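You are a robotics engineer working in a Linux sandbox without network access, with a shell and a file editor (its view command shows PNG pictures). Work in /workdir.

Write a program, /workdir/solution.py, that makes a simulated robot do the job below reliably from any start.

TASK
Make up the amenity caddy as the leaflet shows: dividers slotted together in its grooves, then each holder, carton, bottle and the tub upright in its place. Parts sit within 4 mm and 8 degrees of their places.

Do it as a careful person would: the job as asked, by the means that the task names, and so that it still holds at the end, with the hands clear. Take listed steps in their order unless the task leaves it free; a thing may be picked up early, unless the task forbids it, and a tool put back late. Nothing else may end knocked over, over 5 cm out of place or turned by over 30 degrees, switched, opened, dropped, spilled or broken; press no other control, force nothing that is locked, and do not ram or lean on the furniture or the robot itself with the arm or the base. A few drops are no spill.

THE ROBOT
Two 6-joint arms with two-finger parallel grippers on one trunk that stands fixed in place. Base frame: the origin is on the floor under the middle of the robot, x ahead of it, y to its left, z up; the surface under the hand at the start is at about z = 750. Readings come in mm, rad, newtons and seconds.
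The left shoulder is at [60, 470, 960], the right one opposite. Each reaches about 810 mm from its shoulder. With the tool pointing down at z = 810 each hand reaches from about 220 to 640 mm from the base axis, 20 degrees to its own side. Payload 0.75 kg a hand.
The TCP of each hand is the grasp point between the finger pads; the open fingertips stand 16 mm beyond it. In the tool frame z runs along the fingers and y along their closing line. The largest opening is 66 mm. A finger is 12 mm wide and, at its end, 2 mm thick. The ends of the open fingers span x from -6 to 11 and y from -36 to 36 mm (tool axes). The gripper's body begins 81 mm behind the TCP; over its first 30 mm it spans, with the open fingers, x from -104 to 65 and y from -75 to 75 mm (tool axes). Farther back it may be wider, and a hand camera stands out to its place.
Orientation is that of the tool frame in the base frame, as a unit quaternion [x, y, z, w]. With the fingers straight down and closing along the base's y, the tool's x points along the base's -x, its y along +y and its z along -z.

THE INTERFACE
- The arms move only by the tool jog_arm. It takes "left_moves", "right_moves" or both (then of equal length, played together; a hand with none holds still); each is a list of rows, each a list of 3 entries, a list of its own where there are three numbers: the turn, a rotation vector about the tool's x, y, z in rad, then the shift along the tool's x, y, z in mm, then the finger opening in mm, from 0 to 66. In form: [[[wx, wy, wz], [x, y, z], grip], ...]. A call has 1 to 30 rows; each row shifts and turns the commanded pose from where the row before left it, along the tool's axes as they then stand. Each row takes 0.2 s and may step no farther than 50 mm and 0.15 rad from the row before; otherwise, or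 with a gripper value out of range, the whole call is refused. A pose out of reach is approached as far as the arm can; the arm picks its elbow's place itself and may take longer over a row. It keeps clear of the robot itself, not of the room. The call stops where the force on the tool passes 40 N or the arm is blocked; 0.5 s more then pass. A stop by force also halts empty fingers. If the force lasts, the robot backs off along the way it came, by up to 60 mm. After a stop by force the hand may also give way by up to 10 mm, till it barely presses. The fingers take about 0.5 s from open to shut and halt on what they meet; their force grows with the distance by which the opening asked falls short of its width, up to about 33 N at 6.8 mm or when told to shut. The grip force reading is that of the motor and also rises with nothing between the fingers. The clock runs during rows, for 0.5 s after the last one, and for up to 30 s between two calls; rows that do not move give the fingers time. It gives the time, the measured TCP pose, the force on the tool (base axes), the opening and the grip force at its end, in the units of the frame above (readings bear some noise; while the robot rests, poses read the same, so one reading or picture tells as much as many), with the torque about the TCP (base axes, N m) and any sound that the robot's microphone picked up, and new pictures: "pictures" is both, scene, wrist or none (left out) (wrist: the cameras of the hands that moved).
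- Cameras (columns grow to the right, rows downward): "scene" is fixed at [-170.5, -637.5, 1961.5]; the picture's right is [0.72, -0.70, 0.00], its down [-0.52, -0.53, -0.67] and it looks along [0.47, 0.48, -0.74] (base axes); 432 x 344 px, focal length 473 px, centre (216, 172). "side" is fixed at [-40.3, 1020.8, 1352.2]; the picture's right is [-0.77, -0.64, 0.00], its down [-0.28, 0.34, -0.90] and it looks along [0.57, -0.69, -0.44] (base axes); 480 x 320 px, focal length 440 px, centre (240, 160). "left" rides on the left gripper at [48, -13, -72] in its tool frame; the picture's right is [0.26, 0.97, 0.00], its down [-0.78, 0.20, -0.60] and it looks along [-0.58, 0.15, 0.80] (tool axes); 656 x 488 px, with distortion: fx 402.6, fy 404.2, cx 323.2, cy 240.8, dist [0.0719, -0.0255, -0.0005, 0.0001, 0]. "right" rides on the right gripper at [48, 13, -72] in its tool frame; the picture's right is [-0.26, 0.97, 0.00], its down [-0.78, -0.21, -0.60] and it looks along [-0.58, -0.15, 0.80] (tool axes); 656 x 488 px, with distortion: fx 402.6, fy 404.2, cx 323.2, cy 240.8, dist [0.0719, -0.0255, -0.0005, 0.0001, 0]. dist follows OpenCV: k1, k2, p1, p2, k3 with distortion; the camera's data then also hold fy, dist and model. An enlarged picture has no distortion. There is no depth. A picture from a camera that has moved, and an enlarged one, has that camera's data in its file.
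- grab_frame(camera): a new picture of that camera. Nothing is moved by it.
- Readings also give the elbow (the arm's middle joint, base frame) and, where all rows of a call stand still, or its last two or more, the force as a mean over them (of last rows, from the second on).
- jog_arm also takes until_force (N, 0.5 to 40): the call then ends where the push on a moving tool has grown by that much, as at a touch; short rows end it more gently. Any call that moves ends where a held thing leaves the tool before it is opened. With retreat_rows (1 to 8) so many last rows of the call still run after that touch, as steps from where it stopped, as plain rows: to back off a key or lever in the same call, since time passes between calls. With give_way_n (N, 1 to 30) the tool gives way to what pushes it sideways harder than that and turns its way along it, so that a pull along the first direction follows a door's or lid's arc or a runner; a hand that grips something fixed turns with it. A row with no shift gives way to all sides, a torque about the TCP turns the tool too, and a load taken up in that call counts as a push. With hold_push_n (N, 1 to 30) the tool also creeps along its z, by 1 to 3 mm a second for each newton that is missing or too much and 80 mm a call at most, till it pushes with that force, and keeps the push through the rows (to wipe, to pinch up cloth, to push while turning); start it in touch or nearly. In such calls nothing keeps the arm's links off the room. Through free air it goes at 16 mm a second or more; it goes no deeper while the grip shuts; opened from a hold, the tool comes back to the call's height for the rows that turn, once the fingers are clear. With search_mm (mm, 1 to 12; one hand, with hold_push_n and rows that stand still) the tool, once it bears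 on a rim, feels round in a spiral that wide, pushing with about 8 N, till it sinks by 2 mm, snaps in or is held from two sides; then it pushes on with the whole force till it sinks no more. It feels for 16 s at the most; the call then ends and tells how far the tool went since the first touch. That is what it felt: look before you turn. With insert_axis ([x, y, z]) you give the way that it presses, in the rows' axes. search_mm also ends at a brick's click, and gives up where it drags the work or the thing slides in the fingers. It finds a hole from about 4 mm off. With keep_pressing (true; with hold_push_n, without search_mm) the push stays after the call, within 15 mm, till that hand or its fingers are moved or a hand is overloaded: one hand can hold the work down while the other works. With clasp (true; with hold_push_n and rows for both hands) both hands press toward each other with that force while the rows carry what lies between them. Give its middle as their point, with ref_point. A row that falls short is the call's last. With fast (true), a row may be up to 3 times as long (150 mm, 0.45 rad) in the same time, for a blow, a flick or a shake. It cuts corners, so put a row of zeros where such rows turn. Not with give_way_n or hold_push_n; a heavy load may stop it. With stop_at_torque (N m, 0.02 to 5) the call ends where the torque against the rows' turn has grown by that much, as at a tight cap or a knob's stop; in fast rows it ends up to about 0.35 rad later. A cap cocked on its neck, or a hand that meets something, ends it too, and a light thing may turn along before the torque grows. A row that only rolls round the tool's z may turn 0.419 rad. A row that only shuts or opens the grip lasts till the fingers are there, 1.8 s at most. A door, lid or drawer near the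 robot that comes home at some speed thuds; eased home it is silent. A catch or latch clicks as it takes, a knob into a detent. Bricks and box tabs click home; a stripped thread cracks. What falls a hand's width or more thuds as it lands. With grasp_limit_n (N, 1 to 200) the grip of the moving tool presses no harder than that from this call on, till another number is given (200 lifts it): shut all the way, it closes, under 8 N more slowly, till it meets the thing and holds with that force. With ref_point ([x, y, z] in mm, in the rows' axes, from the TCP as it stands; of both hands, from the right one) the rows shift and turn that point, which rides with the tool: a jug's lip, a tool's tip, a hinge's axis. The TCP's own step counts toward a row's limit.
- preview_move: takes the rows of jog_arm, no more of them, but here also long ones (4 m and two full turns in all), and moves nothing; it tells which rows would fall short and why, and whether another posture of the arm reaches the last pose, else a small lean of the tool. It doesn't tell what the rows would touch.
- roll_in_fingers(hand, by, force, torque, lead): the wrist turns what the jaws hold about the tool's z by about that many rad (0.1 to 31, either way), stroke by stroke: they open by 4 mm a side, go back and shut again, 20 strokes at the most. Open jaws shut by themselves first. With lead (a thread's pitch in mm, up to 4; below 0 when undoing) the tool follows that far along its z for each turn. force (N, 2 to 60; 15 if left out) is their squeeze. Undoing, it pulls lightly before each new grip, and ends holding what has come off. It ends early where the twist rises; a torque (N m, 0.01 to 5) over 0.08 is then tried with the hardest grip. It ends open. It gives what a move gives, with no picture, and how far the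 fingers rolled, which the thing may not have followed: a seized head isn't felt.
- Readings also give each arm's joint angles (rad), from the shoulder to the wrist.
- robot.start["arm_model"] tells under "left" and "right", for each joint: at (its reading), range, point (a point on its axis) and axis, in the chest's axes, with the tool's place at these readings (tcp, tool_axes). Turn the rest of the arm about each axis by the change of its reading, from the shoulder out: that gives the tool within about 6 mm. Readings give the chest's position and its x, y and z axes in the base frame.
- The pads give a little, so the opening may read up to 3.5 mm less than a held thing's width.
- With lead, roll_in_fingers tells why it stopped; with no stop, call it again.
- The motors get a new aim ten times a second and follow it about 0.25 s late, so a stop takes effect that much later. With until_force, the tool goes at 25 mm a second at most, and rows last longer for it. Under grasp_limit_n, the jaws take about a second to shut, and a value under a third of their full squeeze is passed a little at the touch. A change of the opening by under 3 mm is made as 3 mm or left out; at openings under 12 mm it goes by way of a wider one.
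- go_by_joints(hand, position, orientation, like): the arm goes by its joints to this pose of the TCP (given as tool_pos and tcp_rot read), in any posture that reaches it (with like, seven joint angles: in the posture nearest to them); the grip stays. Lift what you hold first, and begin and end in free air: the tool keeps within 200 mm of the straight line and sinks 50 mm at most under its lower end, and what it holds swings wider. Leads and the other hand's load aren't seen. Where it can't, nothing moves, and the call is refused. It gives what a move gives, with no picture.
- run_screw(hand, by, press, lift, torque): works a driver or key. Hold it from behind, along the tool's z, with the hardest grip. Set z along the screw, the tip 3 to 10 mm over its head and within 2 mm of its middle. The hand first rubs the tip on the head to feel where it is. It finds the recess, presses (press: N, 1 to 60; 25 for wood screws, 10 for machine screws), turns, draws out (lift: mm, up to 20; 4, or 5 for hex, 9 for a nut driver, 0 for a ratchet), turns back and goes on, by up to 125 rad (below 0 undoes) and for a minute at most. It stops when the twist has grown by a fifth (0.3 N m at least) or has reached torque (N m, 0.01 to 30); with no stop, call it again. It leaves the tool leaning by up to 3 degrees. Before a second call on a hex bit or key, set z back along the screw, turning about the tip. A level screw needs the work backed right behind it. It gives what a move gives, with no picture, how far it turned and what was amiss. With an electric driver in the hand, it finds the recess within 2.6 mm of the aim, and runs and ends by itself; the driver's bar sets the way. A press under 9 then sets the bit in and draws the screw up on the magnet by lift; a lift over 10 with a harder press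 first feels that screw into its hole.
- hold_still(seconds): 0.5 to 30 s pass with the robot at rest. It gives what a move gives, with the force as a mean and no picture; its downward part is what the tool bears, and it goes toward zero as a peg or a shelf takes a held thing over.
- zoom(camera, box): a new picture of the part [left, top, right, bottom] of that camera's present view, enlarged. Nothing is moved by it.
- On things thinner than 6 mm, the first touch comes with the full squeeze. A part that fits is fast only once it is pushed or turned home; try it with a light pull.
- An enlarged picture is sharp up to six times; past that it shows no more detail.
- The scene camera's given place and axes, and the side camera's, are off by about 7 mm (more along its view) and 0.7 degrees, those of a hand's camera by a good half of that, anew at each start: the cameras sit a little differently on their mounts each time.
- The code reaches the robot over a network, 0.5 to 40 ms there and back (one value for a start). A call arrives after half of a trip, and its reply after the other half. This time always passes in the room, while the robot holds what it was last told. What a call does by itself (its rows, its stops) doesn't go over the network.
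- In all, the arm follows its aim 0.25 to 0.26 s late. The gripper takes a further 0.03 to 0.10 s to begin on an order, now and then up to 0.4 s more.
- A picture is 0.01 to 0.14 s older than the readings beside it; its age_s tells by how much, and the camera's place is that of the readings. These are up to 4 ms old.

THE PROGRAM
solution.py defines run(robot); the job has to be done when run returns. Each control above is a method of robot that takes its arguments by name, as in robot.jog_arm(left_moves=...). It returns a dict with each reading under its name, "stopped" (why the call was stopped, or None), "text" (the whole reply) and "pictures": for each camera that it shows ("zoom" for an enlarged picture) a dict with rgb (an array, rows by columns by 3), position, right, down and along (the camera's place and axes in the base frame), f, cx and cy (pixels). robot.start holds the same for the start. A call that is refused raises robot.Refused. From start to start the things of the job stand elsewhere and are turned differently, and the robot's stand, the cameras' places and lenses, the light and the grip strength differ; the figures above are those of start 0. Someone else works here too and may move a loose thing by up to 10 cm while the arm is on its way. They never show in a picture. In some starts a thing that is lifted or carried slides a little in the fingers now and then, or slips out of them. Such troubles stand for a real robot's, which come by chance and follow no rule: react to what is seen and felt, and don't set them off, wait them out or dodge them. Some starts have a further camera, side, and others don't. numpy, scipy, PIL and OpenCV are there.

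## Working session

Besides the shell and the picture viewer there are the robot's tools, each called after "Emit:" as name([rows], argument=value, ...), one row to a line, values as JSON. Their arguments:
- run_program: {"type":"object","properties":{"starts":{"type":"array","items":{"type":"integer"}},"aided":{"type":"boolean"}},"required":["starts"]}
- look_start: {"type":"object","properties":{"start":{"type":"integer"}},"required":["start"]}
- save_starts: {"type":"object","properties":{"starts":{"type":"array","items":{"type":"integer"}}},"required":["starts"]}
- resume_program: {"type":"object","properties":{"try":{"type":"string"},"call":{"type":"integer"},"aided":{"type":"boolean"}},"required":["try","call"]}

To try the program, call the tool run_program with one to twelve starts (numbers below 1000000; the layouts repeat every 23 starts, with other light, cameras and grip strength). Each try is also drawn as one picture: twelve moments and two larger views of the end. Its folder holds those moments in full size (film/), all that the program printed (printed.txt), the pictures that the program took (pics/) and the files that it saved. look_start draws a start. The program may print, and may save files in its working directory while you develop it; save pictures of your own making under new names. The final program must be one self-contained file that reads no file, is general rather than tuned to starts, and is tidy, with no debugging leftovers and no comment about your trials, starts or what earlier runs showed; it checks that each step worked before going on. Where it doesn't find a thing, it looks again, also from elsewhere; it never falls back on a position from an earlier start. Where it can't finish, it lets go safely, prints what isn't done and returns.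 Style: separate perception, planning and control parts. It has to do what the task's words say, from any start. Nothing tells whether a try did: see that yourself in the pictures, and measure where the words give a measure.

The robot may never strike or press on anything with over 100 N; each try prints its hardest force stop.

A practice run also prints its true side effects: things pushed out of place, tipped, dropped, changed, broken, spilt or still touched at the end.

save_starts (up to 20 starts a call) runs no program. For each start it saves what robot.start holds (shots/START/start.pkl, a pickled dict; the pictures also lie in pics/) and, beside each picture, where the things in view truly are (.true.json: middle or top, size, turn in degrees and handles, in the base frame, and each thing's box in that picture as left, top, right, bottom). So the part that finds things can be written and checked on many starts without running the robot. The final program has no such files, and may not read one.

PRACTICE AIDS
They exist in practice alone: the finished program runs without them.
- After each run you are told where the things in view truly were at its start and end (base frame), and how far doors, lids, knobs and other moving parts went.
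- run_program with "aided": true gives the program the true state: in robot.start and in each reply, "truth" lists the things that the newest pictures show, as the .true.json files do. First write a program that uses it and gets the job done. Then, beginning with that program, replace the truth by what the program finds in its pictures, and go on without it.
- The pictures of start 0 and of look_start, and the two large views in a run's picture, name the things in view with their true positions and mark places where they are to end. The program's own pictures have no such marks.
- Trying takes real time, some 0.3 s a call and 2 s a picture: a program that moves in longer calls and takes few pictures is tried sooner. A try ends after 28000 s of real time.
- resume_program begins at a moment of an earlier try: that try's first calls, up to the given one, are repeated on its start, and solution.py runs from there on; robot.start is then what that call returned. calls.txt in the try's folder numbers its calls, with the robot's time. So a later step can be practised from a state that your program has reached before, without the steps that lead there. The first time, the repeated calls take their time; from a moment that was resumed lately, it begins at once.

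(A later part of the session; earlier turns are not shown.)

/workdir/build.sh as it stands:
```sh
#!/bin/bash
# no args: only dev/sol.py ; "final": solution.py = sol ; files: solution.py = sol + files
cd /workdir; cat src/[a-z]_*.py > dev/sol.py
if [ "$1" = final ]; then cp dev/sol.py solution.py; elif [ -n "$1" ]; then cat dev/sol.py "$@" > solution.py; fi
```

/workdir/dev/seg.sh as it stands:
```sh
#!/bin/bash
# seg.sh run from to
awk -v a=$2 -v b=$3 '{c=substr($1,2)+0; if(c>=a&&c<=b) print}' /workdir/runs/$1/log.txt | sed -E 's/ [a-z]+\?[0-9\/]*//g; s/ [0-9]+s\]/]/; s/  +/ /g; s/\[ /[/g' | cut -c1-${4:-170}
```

```bash
cd /workdir && python3 dev/sum.py 025 | cut -c1-260; for s in 145 121 122 135 138 141; do echo $s; grep "DROP\|search tub\|search soap\|## hand_over" runs/025_start$s/log.txt | tail -n +3 | cut -c1-110; done; python3 - <<'E'
import glob,cv2,os,numpy as np
ims=[]
for s in (145,121,122,135,138,141):
    fs=sorted(glob.glob(f'/workdir/runs/025_start{s}/pics/*.png'),key=lambda f:int(os.path.basename(f).split('_')[0]))
    ims.append(cv2.resize(cv2.imread(fs[-1]),(492,366)))
cv2.imwrite('/workdir/tmp/b.jpg',np.vstack([np.hstack(ims[:3]),np.hstack(ims[3:])]))
E
```

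```text
121 surv@0i6 draw@14i1 lodi@31 fishdi@72h2e3 seshdi@159s1 tub@200h3i5<los soap@267h3i7<los<los 488s
122 surv@0i6 draw@14h3i3<los lodi@52e2 fishdi@98h2e2 seshdi@176s1 tub@215h3i5<los soap@281h3i6<los 508s
135 surv@0i6 draw@14h3i3 lodi@60 fishdi@99h2e2 seshdi@178 tub@213h3i5<los soap@277h3i6<los 512s
138 surv@0i6 draw@14i1 lodi@32e5 fishdi@94h2e2 seshdi@177e4!sin!low tub@239h4i6<los<los soap@311h4i6<los!app<put 555s
141 surv@0i8 draw@18i1 lodi@36s1 fishdi@79h2e2s4 seshdi@176h3e13s1!ent!ent!app tub@368h3i5<los soap@435h3i6<los 736s
145 surv@0i8 draw@18h2i2 lodi@49 fishdi@85h3e2s1!app<put seshdi@185e4 tub@236h3i5<los soap@300h3i8<los<los 580s
145
[246 346s] DROP tub [ 484.7 -111.3  791.5]
[250 356s] search tub True [483.8 -28.7 780.4] -84 t89 [12.3 12.3  0.   0. ]
[266 385s] ## hand_over tub
[310 459s] DROP soap [ 504.8 -109.4  787.4]
[313 465s] search soap True [495.2 -65.9 761. ] 84 t23 [0. 0. 0. 0.]
[321 478s] search soap True [511.5 -31.8 765.4] -5 t90 [0. 0. 0. 0.]
[337 503s] ## hand_over soap
121
[212 264s] DROP tub [ 454.7 -120.2  789.9]
[215 269s] search tub True [ 449.7 -102.5  786.7] -142 t91 [ 0.  0. -6. -6.]
[234 301s] ## hand_over tub
[279 373s] DROP soap [ 426.  -124.3  789.3]
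[282 380s] search soap True [416.3 -80.2 761.6] 84 t23 [0. 0. 0. 0.]
[288 392s] search soap True [433.7 -44.4 764.2] -5 t90 [0. 0. 0. 0.]
[299 414s] ## hand_over soap
122
[226 292s] DROP tub [ 488.  -107.7  790.3]
[230 302s] search tub True [492.1 -92.  777.8] 16 t90 [ 0.  0. -6. -6.]
[246 331s] ## hand_over tub
[292 408s] DROP soap [ 460.5 -112.4  789.4]
[296 418s] search soap True [468.  -36.1 765.8] -5 t90 [0. 0. 0. 0.]
[313 448s] ## hand_over soap
135
[222 281s] DROP tub [453.  -69.3 788.4]
[226 290s] search tub True [464.4 -62.5 775.3] 8 t90 [  0.    0.  -34.5 -34.5]
[242 320s] ## hand_over tub
[288 395s] DROP soap [456.6 -65.4 788.7]
[291 401s] search soap True [456.3   9.5 765.9] 0 t89 [0. 0. 0. 0.]
[307 432s] ## hand_over soap
138
[247 298s] search tub True [ 477.8 -356.7  755. ] 0 t0 
[258 314s] DROP tub [ 491.2 -172.6  790. ]
[261 320s] search tub True [490.8 -88.5 778.1] -88 t89 [15.9 15.9  0.   0. ]
[277 350s] ## hand_over tub
[321 422s] DROP soap [ 504.2 -173.5  787.9]
[325 433s] search soap True [488.8 -95.3 765.4] 12 t90 [0. 0. 0. 0.]
[341 462s] ## hand_over soap
141
[379 520s] DROP tub [ 511.9 -159.4  789.6]
[383 528s] search tub True [503.9 -79.5 777.8] -108 t90 [17.1 17.1  0.   0. ]
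[399 558s] ## hand_over tub
[446 633s] DROP soap [ 499.6 -162.5  790.1]
[450 642s] search soap True [495.1 -77.2 765.9] 6 t89 [0. 0. 0. 0.]
[466 670s] ## hand_over soap
```

View /workdir/tmp/b.jpg

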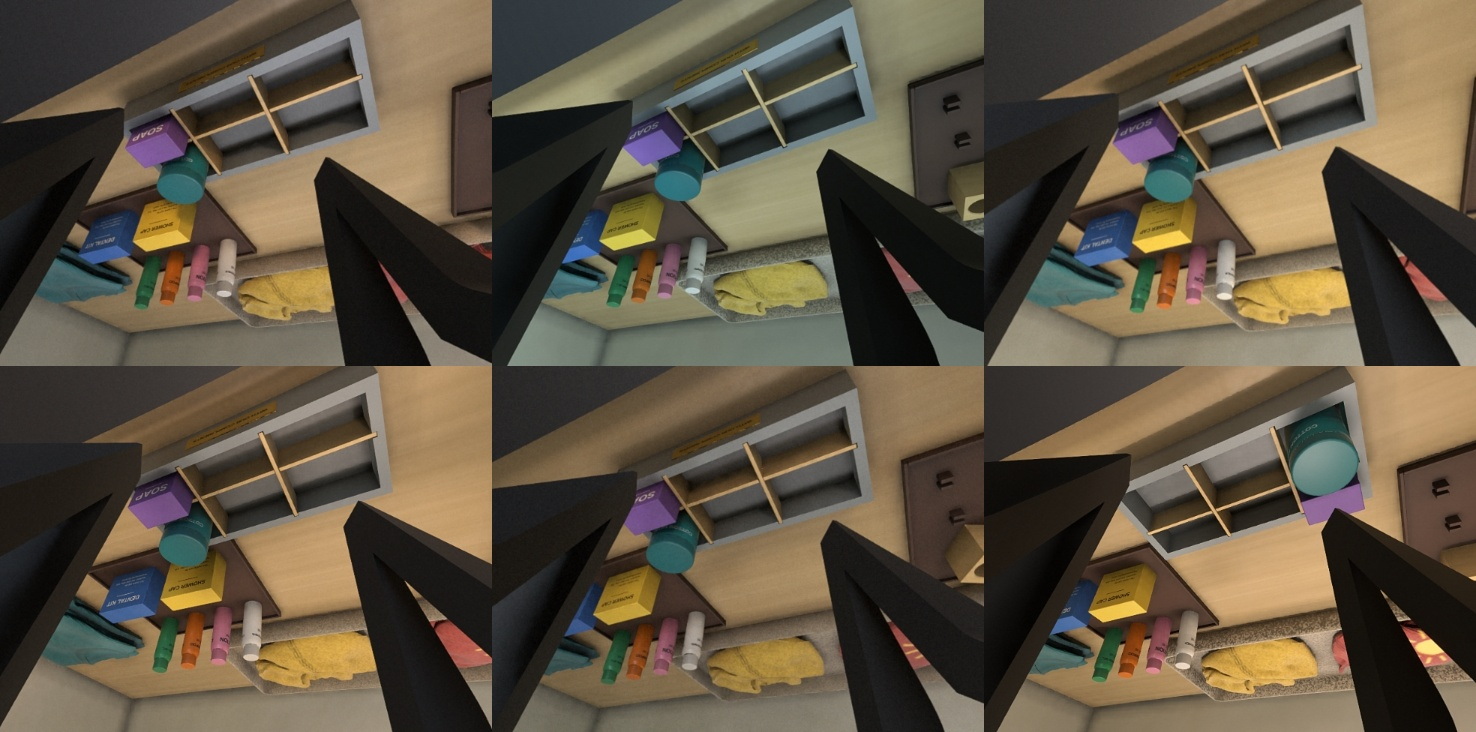

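```bash
cd /workdir && python3 - <<'E'
import glob,cv2,os,numpy as np
ims=[]
for s,(x,y) in zip((145,121,122,135,138,141),((245,235),(245,228),(248,230),(248,232),(242,238),(452,125))):
    fs=sorted(glob.glob(f'/workdir/runs/025_start{s}/pics/*.png'),key=lambda f:int(os.path.basename(f).split('_')[0]))
    im=cv2.imread(fs[-1])[y-70:y+50,x-60:x+60][::-1,::-1]
    ims.append(cv2.resize(cv2.convertScaleAbs(im,alpha=1.8),(240,240),interpolation=cv2.INTER_CUBIC))
cv2.imwrite('/workdir/tmp/b.jpg',np.hstack(ims))
E
dev/seg.sh 025_start141 176 330 150 | grep "rel \|##\|#F\|release\|grip" | cut -c1-130 | head -90; echo; dev/seg.sh 025_start145 120 160 150 | grep "rel \|##\|#F\|release\|grip\|look" | cut -c1-150
```

```text
[176] rel fishdi caddy+fishdi [2.2 -0.9 1.7] tilt [-0.1 -0.3] yaw 0.21 sd [0.59, 0.3, 0.56] h 1.5..2.0
[176] release first short divider short 0 True
[176] ## install second short divider
[176] ## fetch second short divider
[176] ## take_hold second short divider True
[186] grip l 0 -> 2.8 29.0
[187] ## approach
[187] ## plan
[192] rel seshdi caddy+seshdi [2.9 2.8 58.4] tilt [0.3 -2.7] yaw 0.23 sd [0.47, 0.33, 1.19] h 56.0..60.8
[192] ## plan
[197] rel seshdi caddy+seshdi [1.6 -0.3 66. ] tilt [-0.4 0.1] yaw -0.13 sd [0.36, 0.62, 0.68] h 66.0..66.1
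[200] rel seshdi caddy+seshdi [0.3 -0.3 41.3] tilt [0. 0.1] yaw -0.12 sd [0.29, 0.47, 0.51] h 41.2..41.4
[200] ## enter
[204] rel seshdi caddy+seshdi [-2.6 2.2 33.1] tilt [0.5 2.4] yaw 0.07 sd [0.25, 0.41, 0.48] h 30.9..35.3
[210] rel seshdi caddy+seshdi [-3.1 1.7 33.3] tilt [0.4 1.8] yaw 0.30 sd [0.24, 0.37, 0.48] h 31.7..35.0
[215] rel seshdi caddy+seshdi [-3. 3.2 33.9] tilt [-0.2 1.5] yaw -0.02 sd [0.23, 0.35, 0.48] h 32.5..35.2
[221] rel seshdi caddy+seshdi [-2.6 1.4 31.8] tilt [0.5 3.6] yaw 0.15 sd [0.26, 0.31, 0.45] h 28.6..35.1
[227] rel seshdi caddy+seshdi [-1.7 1.9 31.9] tilt [0. 2.4] yaw 0.02 sd [0.31, 0.32, 0.47] h 29.7..34.1
[233] rel seshdi caddy+seshdi [2.2 1.8 32.9] tilt [0.1 1.5] yaw 0.14 sd [0.22, 0.32, 0.46] h 31.5..34.2
[234] #FAILED enter
[235] ## approach
[235] ## plan
[239] rel seshdi caddy+seshdi [-2.1 -0.8 58.9] tilt [0.5 4.7] yaw -1.08 sd [0.27, 0.34, 1.41] h 54.7..63.1
[242] rel seshdi caddy+seshdi [0.2 0.3 38.2] tilt [-0.1 0.5] yaw -0.16 sd [0.19, 0.38, 1.19] h 37.7..38.6
[242] ## enter
[247] rel seshdi caddy+seshdi [-4.2 1.5 31.1] tilt [0.4 2.7] yaw 0.54 sd [1.7, 0.35, 1.46] h 28.7..33.6
[253] rel seshdi caddy+seshdi [0.7 2.7 35. ] tilt [-0.7 -1. ] yaw 1.06 sd [1.59, 0.27, 0.52] h 34.1..35.8
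[258] rel seshdi caddy+seshdi [-0.8 2. 33.3] tilt [0.2 0.6] yaw 0.34 sd [1.46, 0.27, 0.52] h 32.8..33.9
[264] rel seshdi caddy+seshdi [-0.4 2.1 32.8] tilt [0.3 1.2] yaw 0.01 sd [1.68, 0.27, 0.5] h 31.8..33.9
[270] rel seshdi caddy+seshdi [-1.4 1.5 28.8] tilt [0.2 5.5] yaw 0.18 sd [0.4, 0.26, 0.58] h 23.8..33.7
[271] #FAILED enter
[272] ## approach
[272] ## plan
[276] rel seshdi caddy+seshdi [-7.1 -1.6 59.4] tilt [0.2 4.6] yaw -1.07 sd [0.33, 0.29, 1.53] h 55.2..63.5
[276] ## plan
[276] #FAILED approach
[276] ## put_down left
[281] grip l 22.693483880359736 -> 22.8 0.1
[282] ## fetch second short divider
[282] ## take_hold second short divider True
[289] grip l 0 -> 2.8 28.9
[290] ## approach
[290] ## plan
[294] rel seshdi caddy+seshdi [1. 1.5 58. ] tilt [-0.2 -4.3] yaw -0.44 sd [0.43, 0.32, 1.31] h 54.1..61.9
[297] rel seshdi caddy+seshdi [-1.8 -2.3 38.6] tilt [-0.4 0.3] yaw 0.02 sd [0.31, 0.24, 1.14] h 38.3..38.8
[297] ## enter
[302] rel seshdi caddy+seshdi [-0.3 0.1 27.1] tilt [-0.3 -0.1] yaw -0.27 sd [0.39, 0.23, 1.24] h 27.0..27.2
[302] ## lower
[302] ## sink 21
[307] rel seshdi caddy+seshdi [1.4 0.4 22.1] tilt [-0.3 0.2] yaw -0.41 sd [0.65, 0.23, 1.3] h 21.9..22.2
[307] ## sink 11
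[312] rel seshdi caddy+seshdi [1.1 0.4 10.8] tilt [-0.2 0.2] yaw -0.40 sd [0.8, 0.25, 1.35] h 10.6..11.0
[312] ## sink 0
[317] rel seshdi caddy+seshdi [1.3 1.4 4.4] tilt [0.1 0. ] yaw -0.29 sd [1.38, 0.28, 1.43] h 4.4..4.5
[321] rel seshdi caddy+seshdi [1.3 1.4 0.3] tilt [0.2 -0.5] yaw -0.41 sd [2.16, 0.29, 1.47] h -0.2..0.8
[321] ## release
[322] grip l 16.0 -> 15.7 0.0
[325] rel seshdi caddy+seshdi [0.9 0.5 4.7] tilt [0.2 2.9] yaw 0.37 sd [0.82, 0.16, 0.24] h 2.1..7.3
[325] #FAILED release
[325] release second short divider short 0 False
[325] ## fetch second short divider
[325] ## take_hold second short divider True

[123] look r caddy+81/198 fishdi+86/54~9 lodi+62/108 seshdi+95/41~5
[124] look l caddy+87/159~6 fishdi+91/55 fitr+83/22~2 lodi+97/197
[124] rel fishdi caddy+fishdi [-1.2 0.9 52.7] tilt [0. 1.5] yaw -0.09 sd [0.19, 0.26, 0.27] h 51.4..54.0
[126] look r caddy+83/202 fishdi+77/64 seshdi+89/52
[127] look l caddy+79/144 fishdi+94/53~2 lodi+97/201
[127] rel fishdi caddy+fishdi [0.9 0.7 42.9] tilt [-0.4 -0.7] yaw -0.11 sd [0.15, 0.2, 0.24] h 42.3..43.5
[127] ## enter
[130] look r caddy+83/209 fishdi+90/55 seshdi+90/52
[131] look l caddy+85/108 fishdi+91/51~2 lodi+97/194
[131] rel fishdi caddy+fishdi [0.4 -0.3 26.9] tilt [0. 0.4] yaw 0.27 sd [0.19, 0.25, 0.34] h 26.5..27.2
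[131] ## lower
[131] ## sink 21
[134] look r caddy+81/211 fishdi+88/54 seshdi+91/52
[135] look l caddy+81/113 fishdi+87/50~2 lodi+97/181
[135] rel fishdi caddy+fishdi [0.6 -0.6 21. ] tilt [0.1 -0.6] yaw 0.02 sd [0.2, 0.25, 0.33] h 20.5..21.5
[135] ## sink 16
[138] look r caddy+82/207 fishdi+93/51 seshdi+84/46
[139] look l caddy+72/98 fishdi+85/50~2 lodi+96/183
[139] rel fishdi caddy+fishdi [1. -0.4 17.8] tilt [-0.1 0.2] yaw 1.05 sd [0.25, 0.47, 0.44] h 17.6..17.9
[139] ## release
[140] grip l 14 -> 14.3 0.0
[142] look r caddy+87/257 fishdi+91/55 seshdi+91/52
[143] look l caddy+86/163 fishdi+84/79 lodi+97/198
[143] rel fishdi caddy+fishdi [0.9 0.1 0.4] tilt [0.1 0.8] yaw 0.46 sd [0.59, 0.21, 0.3] h -0.4..1.2
[143] release first short divider short 16 True
[143] ## fetch first short divider
[143] ## take_hold first short divider True
[145] look l fishdi+71/63 caddy+84/207
[147] look l fishdi+79/67 caddy+77/101
[150] grip l 0 -> 2.9 33.1
[151] ## approach
[151] ## plan
[154] look r caddy+95/336~7 fishdi+92/55 fitr+95/92~3 lodi+86/112 seshdi+78/61 fiho+86/105
[155] look l caddy+85/196 fishdi+77/63~2
[155] rel fishdi caddy+fishdi [0.7 1.2 59.4] tilt [-0. 0.1] yaw -0.44 sd [0.26, 0.27, 0.37] h 59.3..59.4
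[157] look r caddy+94/359 fishdi+92/50 fitr+97/77 lodi+97/155 seshdi+80/61 fiho+86/116
[158] look l caddy+85/163 fishdi+74/60~2
[158] rel fishdi caddy+fishdi [0.7 -0.4 41.5] tilt [-0.2 -0. ] yaw -0.00 sd [0.2, 0.21, 0.29] h 41.4..41.5
[158] ## enter
```

View /workdir/tmp/b.jpg

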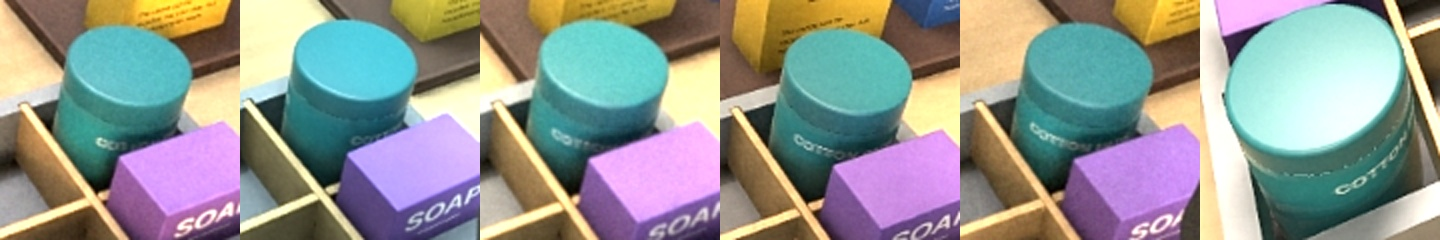

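```bash
cd /workdir && rm -rf tmp/src_026 && cp -r src tmp/src_026 && ./build.sh dev/log.py && python3 -c "import solution"
```

```text
(no output)
```

Emit:
run_program(starts=[146,147,148,149,150,151,152,153,154,155,156,168])

```text
start 146: the program ran to its end; ended at 773 s after 558 calls; force stops 0; side effects: none; picture: runs/026_start146/film.png
truly, at the start (base frame, mm): amenity caddy middle [524.0, 83.0, 772.0], turned -85.0 degrees; long divider middle [462.0, 386.0, 772.0], turned -90.0 degrees; short divider middle [402.0, 454.0, 772.0], turned -90.0 degrees; short divider middle [402.0, 318.0, 772.0], turned -90.0 degrees; bottle holder middle [542.0, 446.0, 779.0], turned -90.0 degrees; bottle holder middle [542.0, 326.0, 779.0], turned -90.0 degrees; orange shampoo bottle middle [550.0, -224.0, 802.0], turned -90.0 degrees; white conditioner bottle middle [550.0, -108.0, 802.0], turned -90.0 degrees; green shower gel bottle middle [550.0, -282.0, 802.0], turned -90.0 degrees; pink lotion bottle middle [550.0, -166.0, 802.0], turned -90.0 degrees; blue dental kit carton middle [412.0, -250.0, 789.0], turned -90.0 degrees; yellow shower cap carton middle [412.0, -140.0, 789.0], turned -90.0 degrees; purple soap carton middle [466.0, -123.0, 786.0], turned 103.0 degrees; teal cotton pad tub middle [489.0, -227.0, 792.0], turned 176.0 degrees; toiletries tray middle [480.0, -195.0, 755.0], turned -90.0 degrees
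truly, at the end (base frame, mm): amenity caddy middle [508.0, 73.0, 772.0], turned -91.0 degrees; long divider middle [498.0, 73.0, 777.0], turned -91.0 degrees; short divider middle [507.0, 15.0, 777.0], turned -1.0 degrees; short divider middle [509.0, 103.0, 777.0], turned -1.0 degrees; bottle holder middle [529.0, 59.0, 784.0], turned -91.0 degrees; bottle holder middle [530.0, 148.0, 784.0], turned -91.0 degrees; orange shampoo bottle middle [531.0, 168.0, 813.0], turned -31.0 degrees; white conditioner bottle middle [531.0, 129.0, 813.0], turned -1.0 degrees; green shower gel bottle middle [530.0, 79.0, 813.0], turned -45.0 degrees; pink lotion bottle middle [530.0, 39.0, 813.0], turned -57.0 degrees; blue dental kit carton middle [482.0, 148.0, 794.0], turned -91.0 degrees; yellow shower cap carton middle [479.0, 60.0, 794.0], turned -91.0 degrees; purple soap carton middle [478.0, -14.0, 791.0], turned 88.0 degrees; teal cotton pad tub middle [528.0, -14.0, 797.0], turned -151.0 degrees; fittings tray middle [481.0, 386.0, 759.0], turned -90.0 degrees; toiletries tray middle [480.0, -195.0, 755.0], turned -90.0 degrees
calls 558 pics 198 sim 773s real 2062s cpu 70s

start 147: the program ran to its end; ended at 909 s after 619 calls; force stops 0; side effects: none; picture: runs/026_start147/film.png
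truly, at the start (base frame, mm): amenity caddy middle [496.0, -64.0, 772.0], turned -96.0 degrees; long divider middle [463.0, 240.0, 772.0], turned -91.0 degrees; short divider middle [403.0, 308.0, 772.0], turned -91.0 degrees; short divider middle [402.0, 172.0, 772.0], turned -91.0 degrees; bottle holder middle [543.0, 299.0, 779.0], turned -91.0 degrees; bottle holder middle [528.0, 149.0, 779.0], turned 96.0 degrees; orange shampoo bottle middle [555.0, -368.0, 802.0], turned -89.0 degrees; white conditioner bottle middle [553.0, -252.0, 802.0], turned -89.0 degrees; green shower gel bottle middle [555.0, -426.0, 802.0], turned -89.0 degrees; pink lotion bottle middle [554.0, -310.0, 802.0], turned -89.0 degrees; blue dental kit carton middle [417.0, -396.0, 789.0], turned -89.0 degrees; yellow shower cap carton middle [415.0, -286.0, 789.0], turned -89.0 degrees; purple soap carton middle [497.0, -290.0, 786.0], turned -59.0 degrees; teal cotton pad tub middle [485.0, -395.0, 792.0], turned -89.0 degrees; toiletries tray middle [484.0, -340.0, 755.0], turned -89.0 degrees; fittings tray middle [481.0, 239.0, 759.0], turned -91.0 degrees
truly, at the end (base frame, mm): amenity caddy middle [485.0, -64.0, 772.0], turned -88.0 degrees; long divider middle [475.0, -64.0, 777.0], turned -88.0 degrees; short divider middle [484.0, -34.0, 777.0], turned 2.0 degrees; short divider middle [486.0, -122.0, 777.0], turned 1.0 degrees; bottle holder middle [506.0, -78.0, 784.0], turned -88.0 degrees; bottle holder middle [504.0, 9.0, 784.0], turned 92.0 degrees; orange shampoo bottle middle [504.0, 28.0, 813.0], turned -13.0 degrees; white conditioner bottle middle [505.0, -11.0, 813.0], turned -29.0 degrees; green shower gel bottle middle [506.0, -59.0, 813.0], turned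 -27.0 degrees; pink lotion bottle middle [507.0, -97.0, 813.0], turned -42.0 degrees; blue dental kit carton middle [453.0, 9.0, 794.0], turned -89.0 degrees; yellow shower cap carton middle [457.0, -78.0, 794.0], turned -88.0 degrees; purple soap carton middle [457.0, -153.0, 791.0], turned -89.0 degrees; teal cotton pad tub middle [508.0, -152.0, 797.0], turned -41.0 degrees; toiletries tray middle [484.0, -340.0, 755.0], turned -89.0 degrees; fittings tray middle [481.0, 239.0, 759.0], turned -90.0 degrees
calls 619 pics 225 sim 909s real 2409s cpu 88s

start 148: the program ran to its end; ended at 703 s after 502 calls; force stops 0; side effects: none; picture: runs/026_start148/film.png
truly, at the start (base frame, mm): amenity caddy middle [566.0, 42.0, 772.0], turned -99.0 degrees; long divider middle [512.0, 340.0, 772.0], turned -90.0 degrees; short divider middle [452.0, 408.0, 772.0], turned -90.0 degrees; short divider middle [452.0, 272.0, 772.0], turned -90.0 degrees; bottle holder middle [591.0, 357.0, 779.0], turned -89.0 degrees; bottle holder middle [580.0, 239.0, 779.0], turned 173.0 degrees; orange shampoo bottle middle [600.0, -274.0, 802.0], turned -90.0 degrees; white conditioner bottle middle [600.0, -158.0, 802.0], turned -90.0 degrees; green shower gel bottle middle [600.0, -332.0, 802.0], turned -90.0 degrees; pink lotion bottle middle [543.0, -230.0, 802.0], turned 130.0 degrees; blue dental kit carton middle [462.0, -300.0, 789.0], turned -90.0 degrees; yellow shower cap carton middle [462.0, -190.0, 789.0], turned -90.0 degrees; purple soap carton middle [535.0, -165.0, 786.0], turned 151.0 degrees; teal cotton pad tub middle [526.0, -320.0, 792.0], turned -2.0 degrees; fittings tray middle [530.0, 340.0, 759.0], turned -90.0 degrees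; folded teal t-shirt middle [555.0, -548.0, 781.0], turned -89.0 degrees
truly, at the end (base frame, mm): amenity caddy middle [555.0, 31.0, 772.0], turned -91.0 degrees; long divider middle [545.0, 31.0, 777.0], turned -91.0 degrees; short divider middle [554.0, -28.0, 777.0], turned -1.0 degrees; short divider middle [555.0, 61.0, 777.0], turned 0.0 degrees; bottle holder middle [575.0, 15.0, 784.0], turned -92.0 degrees; bottle holder middle [577.0, 103.0, 784.0], turned 90.0 degrees; orange shampoo bottle middle [578.0, 123.0, 813.0], turned 11.0 degrees; white conditioner bottle middle [577.0, 85.0, 813.0], turned -61.0 degrees; green shower gel bottle middle [576.0, 35.0, 813.0], turned -45.0 degrees; pink lotion bottle middle [574.0, -4.0, 813.0], turned 156.0 degrees; blue dental kit carton middle [527.0, 103.0, 794.0], turned -91.0 degrees; yellow shower cap carton middle [527.0, 17.0, 794.0], turned -91.0 degrees; purple soap carton middle [523.0, -56.0, 791.0], turned 89.0 degrees; teal cotton pad tub middle [574.0, -58.0, 797.0], turned 43.0 degrees; fittings tray middle [530.0, 340.0, 759.0], turned -90.0 degrees; toiletries tray middle [530.0, -245.0, 755.0], turned -90.0 degrees
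calls 502 pics 184 sim 703s real 1958s cpu 62s

start 149: the program ran to its end; ended at 784 s after 556 calls; force stops 0; side effects: none; picture: runs/026_start149/film.png
truly, at the start (base frame, mm): amenity caddy middle [562.0, 58.0, 772.0], turned -90.0 degrees; long divider middle [512.0, 340.0, 772.0], turned -90.0 degrees; short divider middle [452.0, 408.0, 772.0], turned -90.0 degrees; short divider middle [452.0, 272.0, 772.0], turned -90.0 degrees; bottle holder middle [592.0, 400.0, 779.0], turned -90.0 degrees; bottle holder middle [577.0, 274.0, 779.0], turned 33.0 degrees; orange shampoo bottle middle [605.0, -277.0, 802.0], turned -92.0 degrees; white conditioner bottle middle [608.0, -161.0, 802.0], turned -92.0 degrees; green shower gel bottle middle [603.0, -335.0, 802.0], turned -92.0 degrees; pink lotion bottle middle [589.0, -221.0, 802.0], turned 8.0 degrees; blue dental kit carton middle [466.0, -299.0, 789.0], turned -92.0 degrees; yellow shower cap carton middle [469.0, -189.0, 789.0], turned -92.0 degrees; purple soap carton middle [537.0, -186.0, 786.0], turned -92.0 degrees; teal cotton pad tub middle [534.0, -301.0, 792.0], turned -92.0 degrees; toiletries tray middle [536.0, -246.0, 755.0], turned -92.0 degrees; fittings tray middle [530.0, 340.0, 759.0], turned -90.0 degrees
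truly, at the end (base frame, mm): amenity caddy middle [549.0, 49.0, 772.0], turned -91.0 degrees; long divider middle [539.0, 49.0, 777.0], turned -91.0 degrees; short divider middle [548.0, -9.0, 777.0], turned -1.0 degrees; short divider middle [549.0, 79.0, 777.0], turned -1.0 degrees; bottle holder middle [570.0, 33.0, 784.0], turned -91.0 degrees; bottle holder middle [571.0, 121.0, 784.0], turned -91.0 degrees; orange shampoo bottle middle [571.0, 141.0, 813.0], turned -34.0 degrees; white conditioner bottle middle [570.0, 101.0, 813.0], turned 11.0 degrees; green shower gel bottle middle [571.0, 53.0, 813.0], turned -48.0 degrees; pink lotion bottle middle [569.0, 13.0, 813.0], turned 35.0 degrees; blue dental kit carton middle [521.0, 121.0, 794.0], turned -91.0 degrees; yellow shower cap carton middle [521.0, 35.0, 794.0], turned -91.0 degrees; purple soap carton middle [517.0, -39.0, 791.0], turned -91.0 degrees; teal cotton pad tub middle [568.0, -39.0, 797.0], turned -47.0 degrees; fittings tray middle [528.0, 340.0, 759.0], turned -90.0 degrees; toiletries tray middle [536.0, -246.0, 755.0], turned -92.0 degrees
calls 556 pics 196 sim 784s real 2049s cpu 71s

start 150: the program ran to its end; ended at 789 s after 569 calls; force stops 0; side effects: none; picture: runs/026_start150/film.png
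truly, at the start (base frame, mm): amenity caddy middle [576.0, 83.0, 772.0], turned -97.0 degrees; long divider middle [517.0, 391.0, 772.0], turned -92.0 degrees; short divider middle [460.0, 461.0, 772.0], turned -92.0 degrees; short divider middle [455.0, 325.0, 772.0], turned -92.0 degrees; bottle holder middle [589.0, 442.0, 779.0], turned -104.0 degrees; bottle holder middle [595.0, 328.0, 779.0], turned -92.0 degrees; orange shampoo bottle middle [603.0, -233.0, 802.0], turned -91.0 degrees; white conditioner bottle middle [606.0, -117.0, 802.0], turned -91.0 degrees; green shower gel bottle middle [601.0, -291.0, 802.0], turned -91.0 degrees; pink lotion bottle middle [604.0, -175.0, 802.0], turned -91.0 degrees; blue dental kit carton middle [464.0, -255.0, 789.0], turned -91.0 degrees; yellow shower cap carton middle [467.0, -145.0, 789.0], turned -91.0 degrees; purple soap carton middle [552.0, -144.0, 786.0], turned 75.0 degrees; teal cotton pad tub middle [533.0, -285.0, 792.0], turned -28.0 degrees; toiletries tray middle [533.0, -202.0, 755.0], turned -91.0 degrees; fittings tray middle [535.0, 390.0, 759.0], turned -92.0 degrees
truly, at the end (base frame, mm): amenity caddy middle [560.0, 68.0, 772.0], turned -92.0 degrees; long divider middle [550.0, 68.0, 777.0], turned -91.0 degrees; short divider middle [558.0, 10.0, 777.0], turned -2.0 degrees; short divider middle [561.0, 98.0, 777.0], turned -2.0 degrees; bottle holder middle [581.0, 52.0, 784.0], turned 88.0 degrees; bottle holder middle [581.0, 141.0, 784.0], turned 89.0 degrees; orange shampoo bottle middle [581.0, 162.0, 813.0], turned -31.0 degrees; white conditioner bottle middle [581.0, 121.0, 813.0], turned -5.0 degrees; green shower gel bottle middle [581.0, 71.0, 813.0], turned -49.0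 degrees; pink lotion bottle middle [581.0, 33.0, 813.0], turned -32.0 degrees; blue dental kit carton middle [534.0, 143.0, 794.0], turned -91.0 degrees; yellow shower cap carton middle [532.0, 55.0, 794.0], turned -92.0 degrees; purple soap carton middle [528.0, -18.0, 791.0], turned 87.0 degrees; teal cotton pad tub middle [579.0, -21.0, 797.0], turned 13.0 degrees; fittings tray middle [536.0, 390.0, 759.0], turned -92.0 degrees; toiletries tray middle [533.0, -202.0, 755.0], turned -91.0 degrees
calls 569 pics 195 sim 789s real 2203s cpu 65s

start 151: the program ran to its end; ended at 814 s after 579 calls; force stops 0; side effects: none; picture: runs/026_start151/film.png
truly, at the start (base frame, mm): amenity caddy middle [526.0, -58.0, 772.0], turned -94.0 degrees; long divider middle [472.0, 240.0, 772.0], turned -90.0 degrees; short divider middle [413.0, 308.0, 772.0], turned -90.0 degrees; short divider middle [412.0, 172.0, 772.0], turned -90.0 degrees; bottle holder middle [530.0, 300.0, 779.0], turned 72.0 degrees; bottle holder middle [531.0, 167.0, 779.0], turned 112.0 degrees; orange shampoo bottle middle [550.0, -374.0, 802.0], turned -90.0 degrees; white conditioner bottle middle [550.0, -258.0, 802.0], turned -90.0 degrees; green shower gel bottle middle [550.0, -432.0, 802.0], turned -90.0 degrees; pink lotion bottle middle [550.0, -316.0, 802.0], turned -90.0 degrees; blue dental kit carton middle [412.0, -400.0, 789.0], turned -90.0 degrees; yellow shower cap carton middle [412.0, -290.0, 789.0], turned -90.0 degrees; purple soap carton middle [462.0, -332.0, 786.0], turned 103.0 degrees; teal cotton pad tub middle [480.0, -400.0, 792.0], turned -90.0 degrees; toiletries tray middle [480.0, -345.0, 755.0], turned -90.0 degrees; folded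 teal t-shirt middle [505.0, -648.0, 781.0], turned -89.0 degrees
truly, at the end (base frame, mm): amenity caddy middle [516.0, -54.0, 772.0], turned -88.0 degrees; long divider middle [506.0, -54.0, 777.0], turned -88.0 degrees; short divider middle [515.0, -24.0, 777.0], turned 2.0 degrees; short divider middle [518.0, -112.0, 777.0], turned 2.0 degrees; bottle holder middle [534.0, 20.0, 784.0], turned 93.0 degrees; bottle holder middle [538.0, -69.0, 784.0], turned 92.0 degrees; orange shampoo bottle middle [533.0, 39.0, 813.0], turned -13.0 degrees; white conditioner bottle middle [535.0, 0.0, 813.0], turned -27.0 degrees; green shower gel bottle middle [537.0, -49.0, 813.0], turned -26.0 degrees; pink lotion bottle middle [538.0, -87.0, 813.0], turned -44.0 degrees; blue dental kit carton middle [484.0, 17.0, 794.0], turned -88.0 degrees; yellow shower cap carton middle [489.0, -70.0, 794.0], turned -88.0 degrees; purple soap carton middle [490.0, -142.0, 791.0], turned 91.0 degrees; teal cotton pad tub middle [540.0, -141.0, 797.0], turned 1.0 degrees; toiletries tray middle [480.0, -345.0, 755.0], turned -90.0 degrees; fittings tray middle [490.0, 240.0, 759.0], turned -90.0 degrees
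calls 579 pics 204 sim 814s real 2252s cpu 69s

start 152: the program ran to its end; ended at 767 s after 549 calls; force stops 0; side effects: none; picture: runs/026_start152/film.png
truly, at the start (base frame, mm): amenity caddy middle [554.0, 84.0, 772.0], turned -93.0 degrees; long divider middle [512.0, 390.0, 772.0], turned -90.0 degrees; short divider middle [452.0, 458.0, 772.0], turned -90.0 degrees; short divider middle [452.0, 322.0, 772.0], turned -90.0 degrees; bottle holder middle [584.0, 476.0, 779.0], turned -62.0 degrees; bottle holder middle [587.0, 307.0, 779.0], turned -52.0 degrees; orange shampoo bottle middle [600.0, -224.0, 802.0], turned -90.0 degrees; white conditioner bottle middle [600.0, -108.0, 802.0], turned -90.0 degrees; green shower gel bottle middle [600.0, -282.0, 802.0], turned -90.0 degrees; pink lotion bottle middle [600.0, -166.0, 802.0], turned -90.0 degrees; blue dental kit carton middle [462.0, -250.0, 789.0], turned -90.0 degrees; yellow shower cap carton middle [462.0, -140.0, 789.0], turned -90.0 degrees; purple soap carton middle [534.0, -154.0, 786.0], turned -127.0 degrees; teal cotton pad tub middle [530.0, -250.0, 792.0], turned -90.0 degrees; fittings tray middle [530.0, 390.0, 759.0], turned -90.0 degrees; toiletries tray middle [530.0, -195.0, 755.0], turned -90.0 degrees
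truly, at the end (base frame, mm): amenity caddy middle [542.0, 77.0, 772.0], turned -91.0 degrees; long divider middle [532.0, 77.0, 777.0], turned -91.0 degrees; short divider middle [541.0, 19.0, 777.0], turned -1.0 degrees; short divider middle [543.0, 107.0, 777.0], turned -1.0 degrees; bottle holder middle [563.0, 61.0, 784.0], turned -91.0 degrees; bottle holder middle [564.0, 152.0, 784.0], turned -91.0 degrees; orange shampoo bottle middle [564.0, 172.0, 813.0], turned -30.0 degrees; white conditioner bottle middle [565.0, 133.0, 813.0], turned 12.0 degrees; green shower gel bottle middle [563.0, 80.0, 813.0], turned -45.0 degrees; pink lotion bottle middle [563.0, 42.0, 813.0], turned -32.0 degrees; blue dental kit carton middle [515.0, 152.0, 794.0], turned -91.0 degrees; yellow shower cap carton middle [514.0, 65.0, 794.0], turned -91.0 degrees; purple soap carton middle [512.0, -11.0, 791.0], turned -92.0 degrees; teal cotton pad tub middle [561.0, -11.0, 797.0], turned -63.0 degrees; fittings tray middle [529.0, 390.0, 759.0], turned -90.0 degrees; toiletries tray middle [530.0, -195.0, 755.0], turned -90.0 degrees
calls 549 pics 195 sim 767s real 2018s cpu 71s

start 153: the program ran to its end; ended at 820 s after 579 calls; force stops 0; side effects: none; picture: runs/026_start153/film.png
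truly, at the start (base frame, mm): amenity caddy middle [569.0, 98.0, 772.0], turned -99.0 degrees; long divider middle [512.0, 390.0, 772.0], turned -90.0 degrees; short divider middle [452.0, 458.0, 772.0], turned -90.0 degrees; short divider middle [452.0, 322.0, 772.0], turned -90.0 degrees; bottle holder middle [592.0, 450.0, 779.0], turned -90.0 degrees; bottle holder middle [569.0, 321.0, 779.0], turned -103.0 degrees; orange shampoo bottle middle [600.0, -224.0, 802.0], turned -90.0 degrees; white conditioner bottle middle [600.0, -108.0, 802.0], turned -90.0 degrees; green shower gel bottle middle [600.0, -282.0, 802.0], turned -90.0 degrees; pink lotion bottle middle [600.0, -166.0, 802.0], turned -90.0 degrees; blue dental kit carton middle [462.0, -250.0, 789.0], turned -90.0 degrees; yellow shower cap carton middle [462.0, -140.0, 789.0], turned -90.0 degrees; purple soap carton middle [537.0, -115.0, 786.0], turned 158.0 degrees; teal cotton pad tub middle [522.0, -283.0, 792.0], turned 4.0 degrees; toiletries tray middle [530.0, -195.0, 755.0], turned -90.0 degrees; folded teal t-shirt middle [555.0, -498.0, 781.0], turned -89.0 degrees
truly, at the end (base frame, mm): amenity caddy middle [558.0, 85.0, 772.0], turned -92.0 degrees; long divider middle [548.0, 85.0, 777.0], turned -92.0 degrees; short divider middle [559.0, 114.0, 777.0], turned -2.0 degrees; short divider middle [556.0, 26.0, 777.0], turned -2.0 degrees; bottle holder middle [579.0, 70.0, 784.0], turned -92.0 degrees; bottle holder middle [581.0, 158.0, 784.0], turned 89.0 degrees; orange shampoo bottle middle [582.0, 178.0, 813.0], turned -4.0 degrees; white conditioner bottle middle [582.0, 138.0, 813.0], turned -3.0 degrees; green shower gel bottle middle [580.0, 89.0, 813.0], turned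 -48.0 degrees; pink lotion bottle middle [579.0, 51.0, 813.0], turned -19.0 degrees; blue dental kit carton middle [532.0, 159.0, 794.0], turned -91.0 degrees; yellow shower cap carton middle [529.0, 71.0, 794.0], turned -92.0 degrees; purple soap carton middle [525.0, -3.0, 791.0], turned 88.0 degrees; teal cotton pad tub middle [576.0, -4.0, 797.0], turned 48.0 degrees; fittings tray middle [530.0, 390.0, 759.0], turned -90.0 degrees; toiletries tray middle [530.0, -195.0, 755.0], turned -90.0 degrees
calls 579 pics 207 sim 820s real 2198s cpu 77s

start 154: the program ran to its end; ended at 722 s after 520 calls; force stops 0; side effects: none; picture: runs/026_start154/film.png
truly, at the start (base frame, mm): amenity caddy middle [558.0, -14.0, 772.0], turned -95.0 degrees; long divider middle [513.0, 281.0, 772.0], turned -89.0 degrees; short divider middle [453.0, 349.0, 772.0], turned -89.0 degrees; short divider middle [454.0, 213.0, 772.0], turned -89.0 degrees; bottle holder middle [599.0, 358.0, 779.0], turned 4.0 degrees; bottle holder middle [594.0, 222.0, 779.0], turned -89.0 degrees; orange shampoo bottle middle [604.0, -342.0, 802.0], turned -92.0 degrees; white conditioner bottle middle [586.0, -228.0, 802.0], turned -68.0 degrees; green shower gel bottle middle [602.0, -400.0, 802.0], turned -92.0 degrees; pink lotion bottle middle [606.0, -284.0, 802.0], turned -92.0 degrees; blue dental kit carton middle [465.0, -364.0, 789.0], turned -92.0 degrees; yellow shower cap carton middle [468.0, -254.0, 789.0], turned -92.0 degrees; purple soap carton middle [537.0, -291.0, 786.0], turned 91.0 degrees; teal cotton pad tub middle [533.0, -366.0, 792.0], turned -92.0 degrees; toiletries tray middle [535.0, -311.0, 755.0], turned -92.0 degrees; fittings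 tray middle [531.0, 281.0, 759.0], turned -89.0 degrees
truly, at the end (base frame, mm): amenity caddy middle [550.0, -14.0, 772.0], turned -89.0 degrees; long divider middle [539.0, -14.0, 777.0], turned -89.0 degrees; short divider middle [548.0, 16.0, 777.0], turned 1.0 degrees; short divider middle [550.0, -72.0, 777.0], turned 1.0 degrees; bottle holder middle [571.0, -29.0, 784.0], turned -89.0 degrees; bottle holder middle [568.0, 62.0, 784.0], turned -89.0 degrees; orange shampoo bottle middle [568.0, 82.0, 813.0], turned -27.0 degrees; white conditioner bottle middle [569.0, 43.0, 813.0], turned -21.0 degrees; green shower gel bottle middle [571.0, -10.0, 813.0], turned -45.0 degrees; pink lotion bottle middle [572.0, -48.0, 813.0], turned -45.0 degrees; blue dental kit carton middle [519.0, 59.0, 794.0], turned -89.0 degrees; yellow shower cap carton middle [521.0, -28.0, 794.0], turned -89.0 degrees; purple soap carton middle [522.0, -103.0, 791.0], turned 90.0 degrees; teal cotton pad tub middle [572.0, -102.0, 797.0], turned -34.0 degrees; fittings tray middle [531.0, 281.0, 759.0], turned -89.0 degrees; toiletries tray middle [535.0, -311.0, 755.0], turned -92.0 degrees
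calls 520 pics 189 sim 722s real 1898s cpu 64s

start 155: the program ran to its end; ended at 791 s after 556 calls; force stops 0; side effects: none; picture: runs/026_start155/film.png
truly, at the start (base frame, mm): amenity caddy middle [573.0, 98.0, 772.0], turned -97.0 degrees; long divider middle [512.0, 390.0, 772.0], turned -90.0 degrees; short divider middle [452.0, 458.0, 772.0], turned -90.0 degrees; short divider middle [452.0, 322.0, 772.0], turned -90.0 degrees; bottle holder middle [582.0, 477.0, 779.0], turned -32.0 degrees; bottle holder middle [573.0, 310.0, 779.0], turned 83.0 degrees; orange shampoo bottle middle [607.0, -219.0, 802.0], turned -90.0 degrees; white conditioner bottle middle [606.0, -103.0, 802.0], turned -90.0 degrees; green shower gel bottle middle [607.0, -277.0, 802.0], turned -90.0 degrees; pink lotion bottle middle [607.0, -161.0, 802.0], turned -90.0 degrees; blue dental kit carton middle [469.0, -246.0, 789.0], turned -90.0 degrees; yellow shower cap carton middle [469.0, -136.0, 789.0], turned -90.0 degrees; purple soap carton middle [537.0, -131.0, 786.0], turned -90.0 degrees; teal cotton pad tub middle [538.0, -229.0, 792.0], turned -152.0 degrees; fittings tray middle [530.0, 390.0, 759.0], turned -90.0 degrees; toiletries tray middle [537.0, -191.0, 755.0], turned -90.0 degrees
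truly, at the end (base frame, mm): amenity caddy middle [560.0, 98.0, 772.0], turned -91.0 degrees; long divider middle [550.0, 97.0, 777.0], turned -91.0 degrees; short divider middle [559.0, 39.0, 777.0], turned -2.0 degrees; short divider middle [561.0, 127.0, 777.0], turned -1.0 degrees; bottle holder middle [581.0, 82.0, 784.0], turned -92.0 degrees; bottle holder middle [583.0, 170.0, 784.0], turned -92.0 degrees; orange shampoo bottle middle [584.0, 190.0, 813.0], turned -23.0 degrees; white conditioner bottle middle [583.0, 151.0, 813.0], turned -1.0 degrees; green shower gel bottle middle [582.0, 101.0, 813.0], turned -45.0 degrees; pink lotion bottle middle [580.0, 63.0, 813.0], turned -16.0 degrees; blue dental kit carton middle [534.0, 172.0, 794.0], turned -92.0 degrees; yellow shower cap carton middle [531.0, 85.0, 794.0], turned -92.0 degrees; purple soap carton middle [530.0, 12.0, 791.0], turned -92.0 degrees; teal cotton pad tub middle [578.0, 10.0, 797.0], turned -123.0 degrees; fittings tray middle [530.0, 390.0, 759.0], turned -90.0 degrees; toiletries tray middle [537.0, -191.0, 755.0], turned -90.0 degrees
calls 556 pics 198 sim 791s real 2166s cpu 70s

start 156: the program ran to its end; ended at 790 s after 553 calls; force stops 0; side effects: none; picture: runs/026_start156/film.png
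truly, at the start (base frame, mm): amenity caddy middle [531.0, -69.0, 772.0], turned -85.0 degrees; long divider middle [462.0, 240.0, 772.0], turned -90.0 degrees; short divider middle [402.0, 308.0, 772.0], turned -90.0 degrees; short divider middle [402.0, 172.0, 772.0], turned -90.0 degrees; bottle holder middle [542.0, 300.0, 779.0], turned -90.0 degrees; bottle holder middle [542.0, 180.0, 779.0], turned -90.0 degrees; orange shampoo bottle middle [550.0, -374.0, 802.0], turned -90.0 degrees; white conditioner bottle middle [489.0, -335.0, 802.0], turned -127.0 degrees; green shower gel bottle middle [550.0, -432.0, 802.0], turned -90.0 degrees; pink lotion bottle middle [550.0, -316.0, 802.0], turned -90.0 degrees; blue dental kit carton middle [412.0, -400.0, 789.0], turned -90.0 degrees; yellow shower cap carton middle [412.0, -290.0, 789.0], turned -90.0 degrees; purple soap carton middle [494.0, -262.0, 786.0], turned 111.0 degrees; teal cotton pad tub middle [480.0, -400.0, 792.0], turned -90.0 degrees; toiletries tray middle [480.0, -345.0, 755.0], turned -90.0 degrees; fittings tray middle [480.0, 240.0, 759.0], turned -90.0 degrees
truly, at the end (base frame, mm): amenity caddy middle [518.0, -58.0, 772.0], turned -88.0 degrees; long divider middle [508.0, -58.0, 777.0], turned -88.0 degrees; short divider middle [517.0, -28.0, 777.0], turned 2.0 degrees; short divider middle [520.0, -116.0, 777.0], turned 2.0 degrees; bottle holder middle [540.0, -73.0, 784.0], turned -88.0 degrees; bottle holder middle [536.0, 15.0, 784.0], turned -88.0 degrees; orange shampoo bottle middle [535.0, 34.0, 813.0], turned 2.0 degrees; white conditioner bottle middle [537.0, -4.0, 813.0], turned -111.0 degrees; green shower gel bottle middle [540.0, -54.0, 813.0], turned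 -28.0 degrees; pink lotion bottle middle [541.0, -91.0, 813.0], turned -46.0 degrees; blue dental kit carton middle [487.0, 15.0, 794.0], turned -87.0 degrees; yellow shower cap carton middle [491.0, -73.0, 794.0], turned -88.0 degrees; purple soap carton middle [494.0, -148.0, 791.0], turned 92.0 degrees; teal cotton pad tub middle [542.0, -145.0, 797.0], turned 33.0 degrees; toiletries tray middle [480.0, -345.0, 755.0], turned -90.0 degrees; fittings tray middle [478.0, 240.0, 759.0], turned -90.0 degrees
calls 553 pics 195 sim 790s real 2066s cpu 73s

start 168: the program ran to its end; ended at 783 s after 551 calls; force stops 0; side effects: none; picture: runs/026_start168/film.png
truly, at the start (base frame, mm): amenity caddy middle [511.0, 54.0, 772.0], turned -86.0 degrees; long divider middle [462.0, 340.0, 772.0], turned -90.0 degrees; short divider middle [402.0, 408.0, 772.0], turned -90.0 degrees; short divider middle [402.0, 272.0, 772.0], turned -90.0 degrees; bottle holder middle [542.0, 400.0, 779.0], turned -90.0 degrees; bottle holder middle [532.0, 303.0, 779.0], turned -20.0 degrees; orange shampoo bottle middle [550.0, -274.0, 802.0], turned -90.0 degrees; white conditioner bottle middle [550.0, -158.0, 802.0], turned -90.0 degrees; green shower gel bottle middle [550.0, -332.0, 802.0], turned -90.0 degrees; pink lotion bottle middle [550.0, -216.0, 802.0], turned -90.0 degrees; blue dental kit carton middle [412.0, -300.0, 789.0], turned -90.0 degrees; yellow shower cap carton middle [412.0, -190.0, 789.0], turned -90.0 degrees; purple soap carton middle [480.0, -185.0, 786.0], turned -90.0 degrees; teal cotton pad tub middle [480.0, -300.0, 792.0], turned -90.0 degrees; toiletries tray middle [480.0, -245.0, 755.0], turned -90.0 degrees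; fittings tray middle [480.0, 340.0, 759.0], turned -90.0 degrees
truly, at the end (base frame, mm): amenity caddy middle [490.0, 49.0, 772.0], turned -91.0 degrees; long divider middle [480.0, 49.0, 777.0], turned -91.0 degrees; short divider middle [491.0, 78.0, 777.0], turned -1.0 degrees; short divider middle [488.0, -10.0, 777.0], turned -1.0 degrees; bottle holder middle [511.0, 32.0, 784.0], turned -91.0 degrees; bottle holder middle [512.0, 121.0, 784.0], turned -90.0 degrees; orange shampoo bottle middle [511.0, 140.0, 813.0], turned -3.0 degrees; white conditioner bottle middle [511.0, 102.0, 813.0], turned 15.0 degrees; green shower gel bottle middle [512.0, 52.0, 813.0], turned -45.0 degrees; pink lotion bottle middle [511.0, 12.0, 813.0], turned -64.0 degrees; blue dental kit carton middle [463.0, 122.0, 794.0], turned -92.0 degrees; yellow shower cap carton middle [460.0, 34.0, 794.0], turned -91.0 degrees; purple soap carton middle [459.0, -39.0, 791.0], turned -92.0 degrees; teal cotton pad tub middle [509.0, -40.0, 797.0], turned -47.0 degrees; fittings tray middle [478.0, 340.0, 759.0], turned -90.0 degrees; toiletries tray middle [480.0, -245.0, 755.0], turned -90.0 degrees
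calls 551 pics 197 sim 783s real 2067s cpu 72s
```

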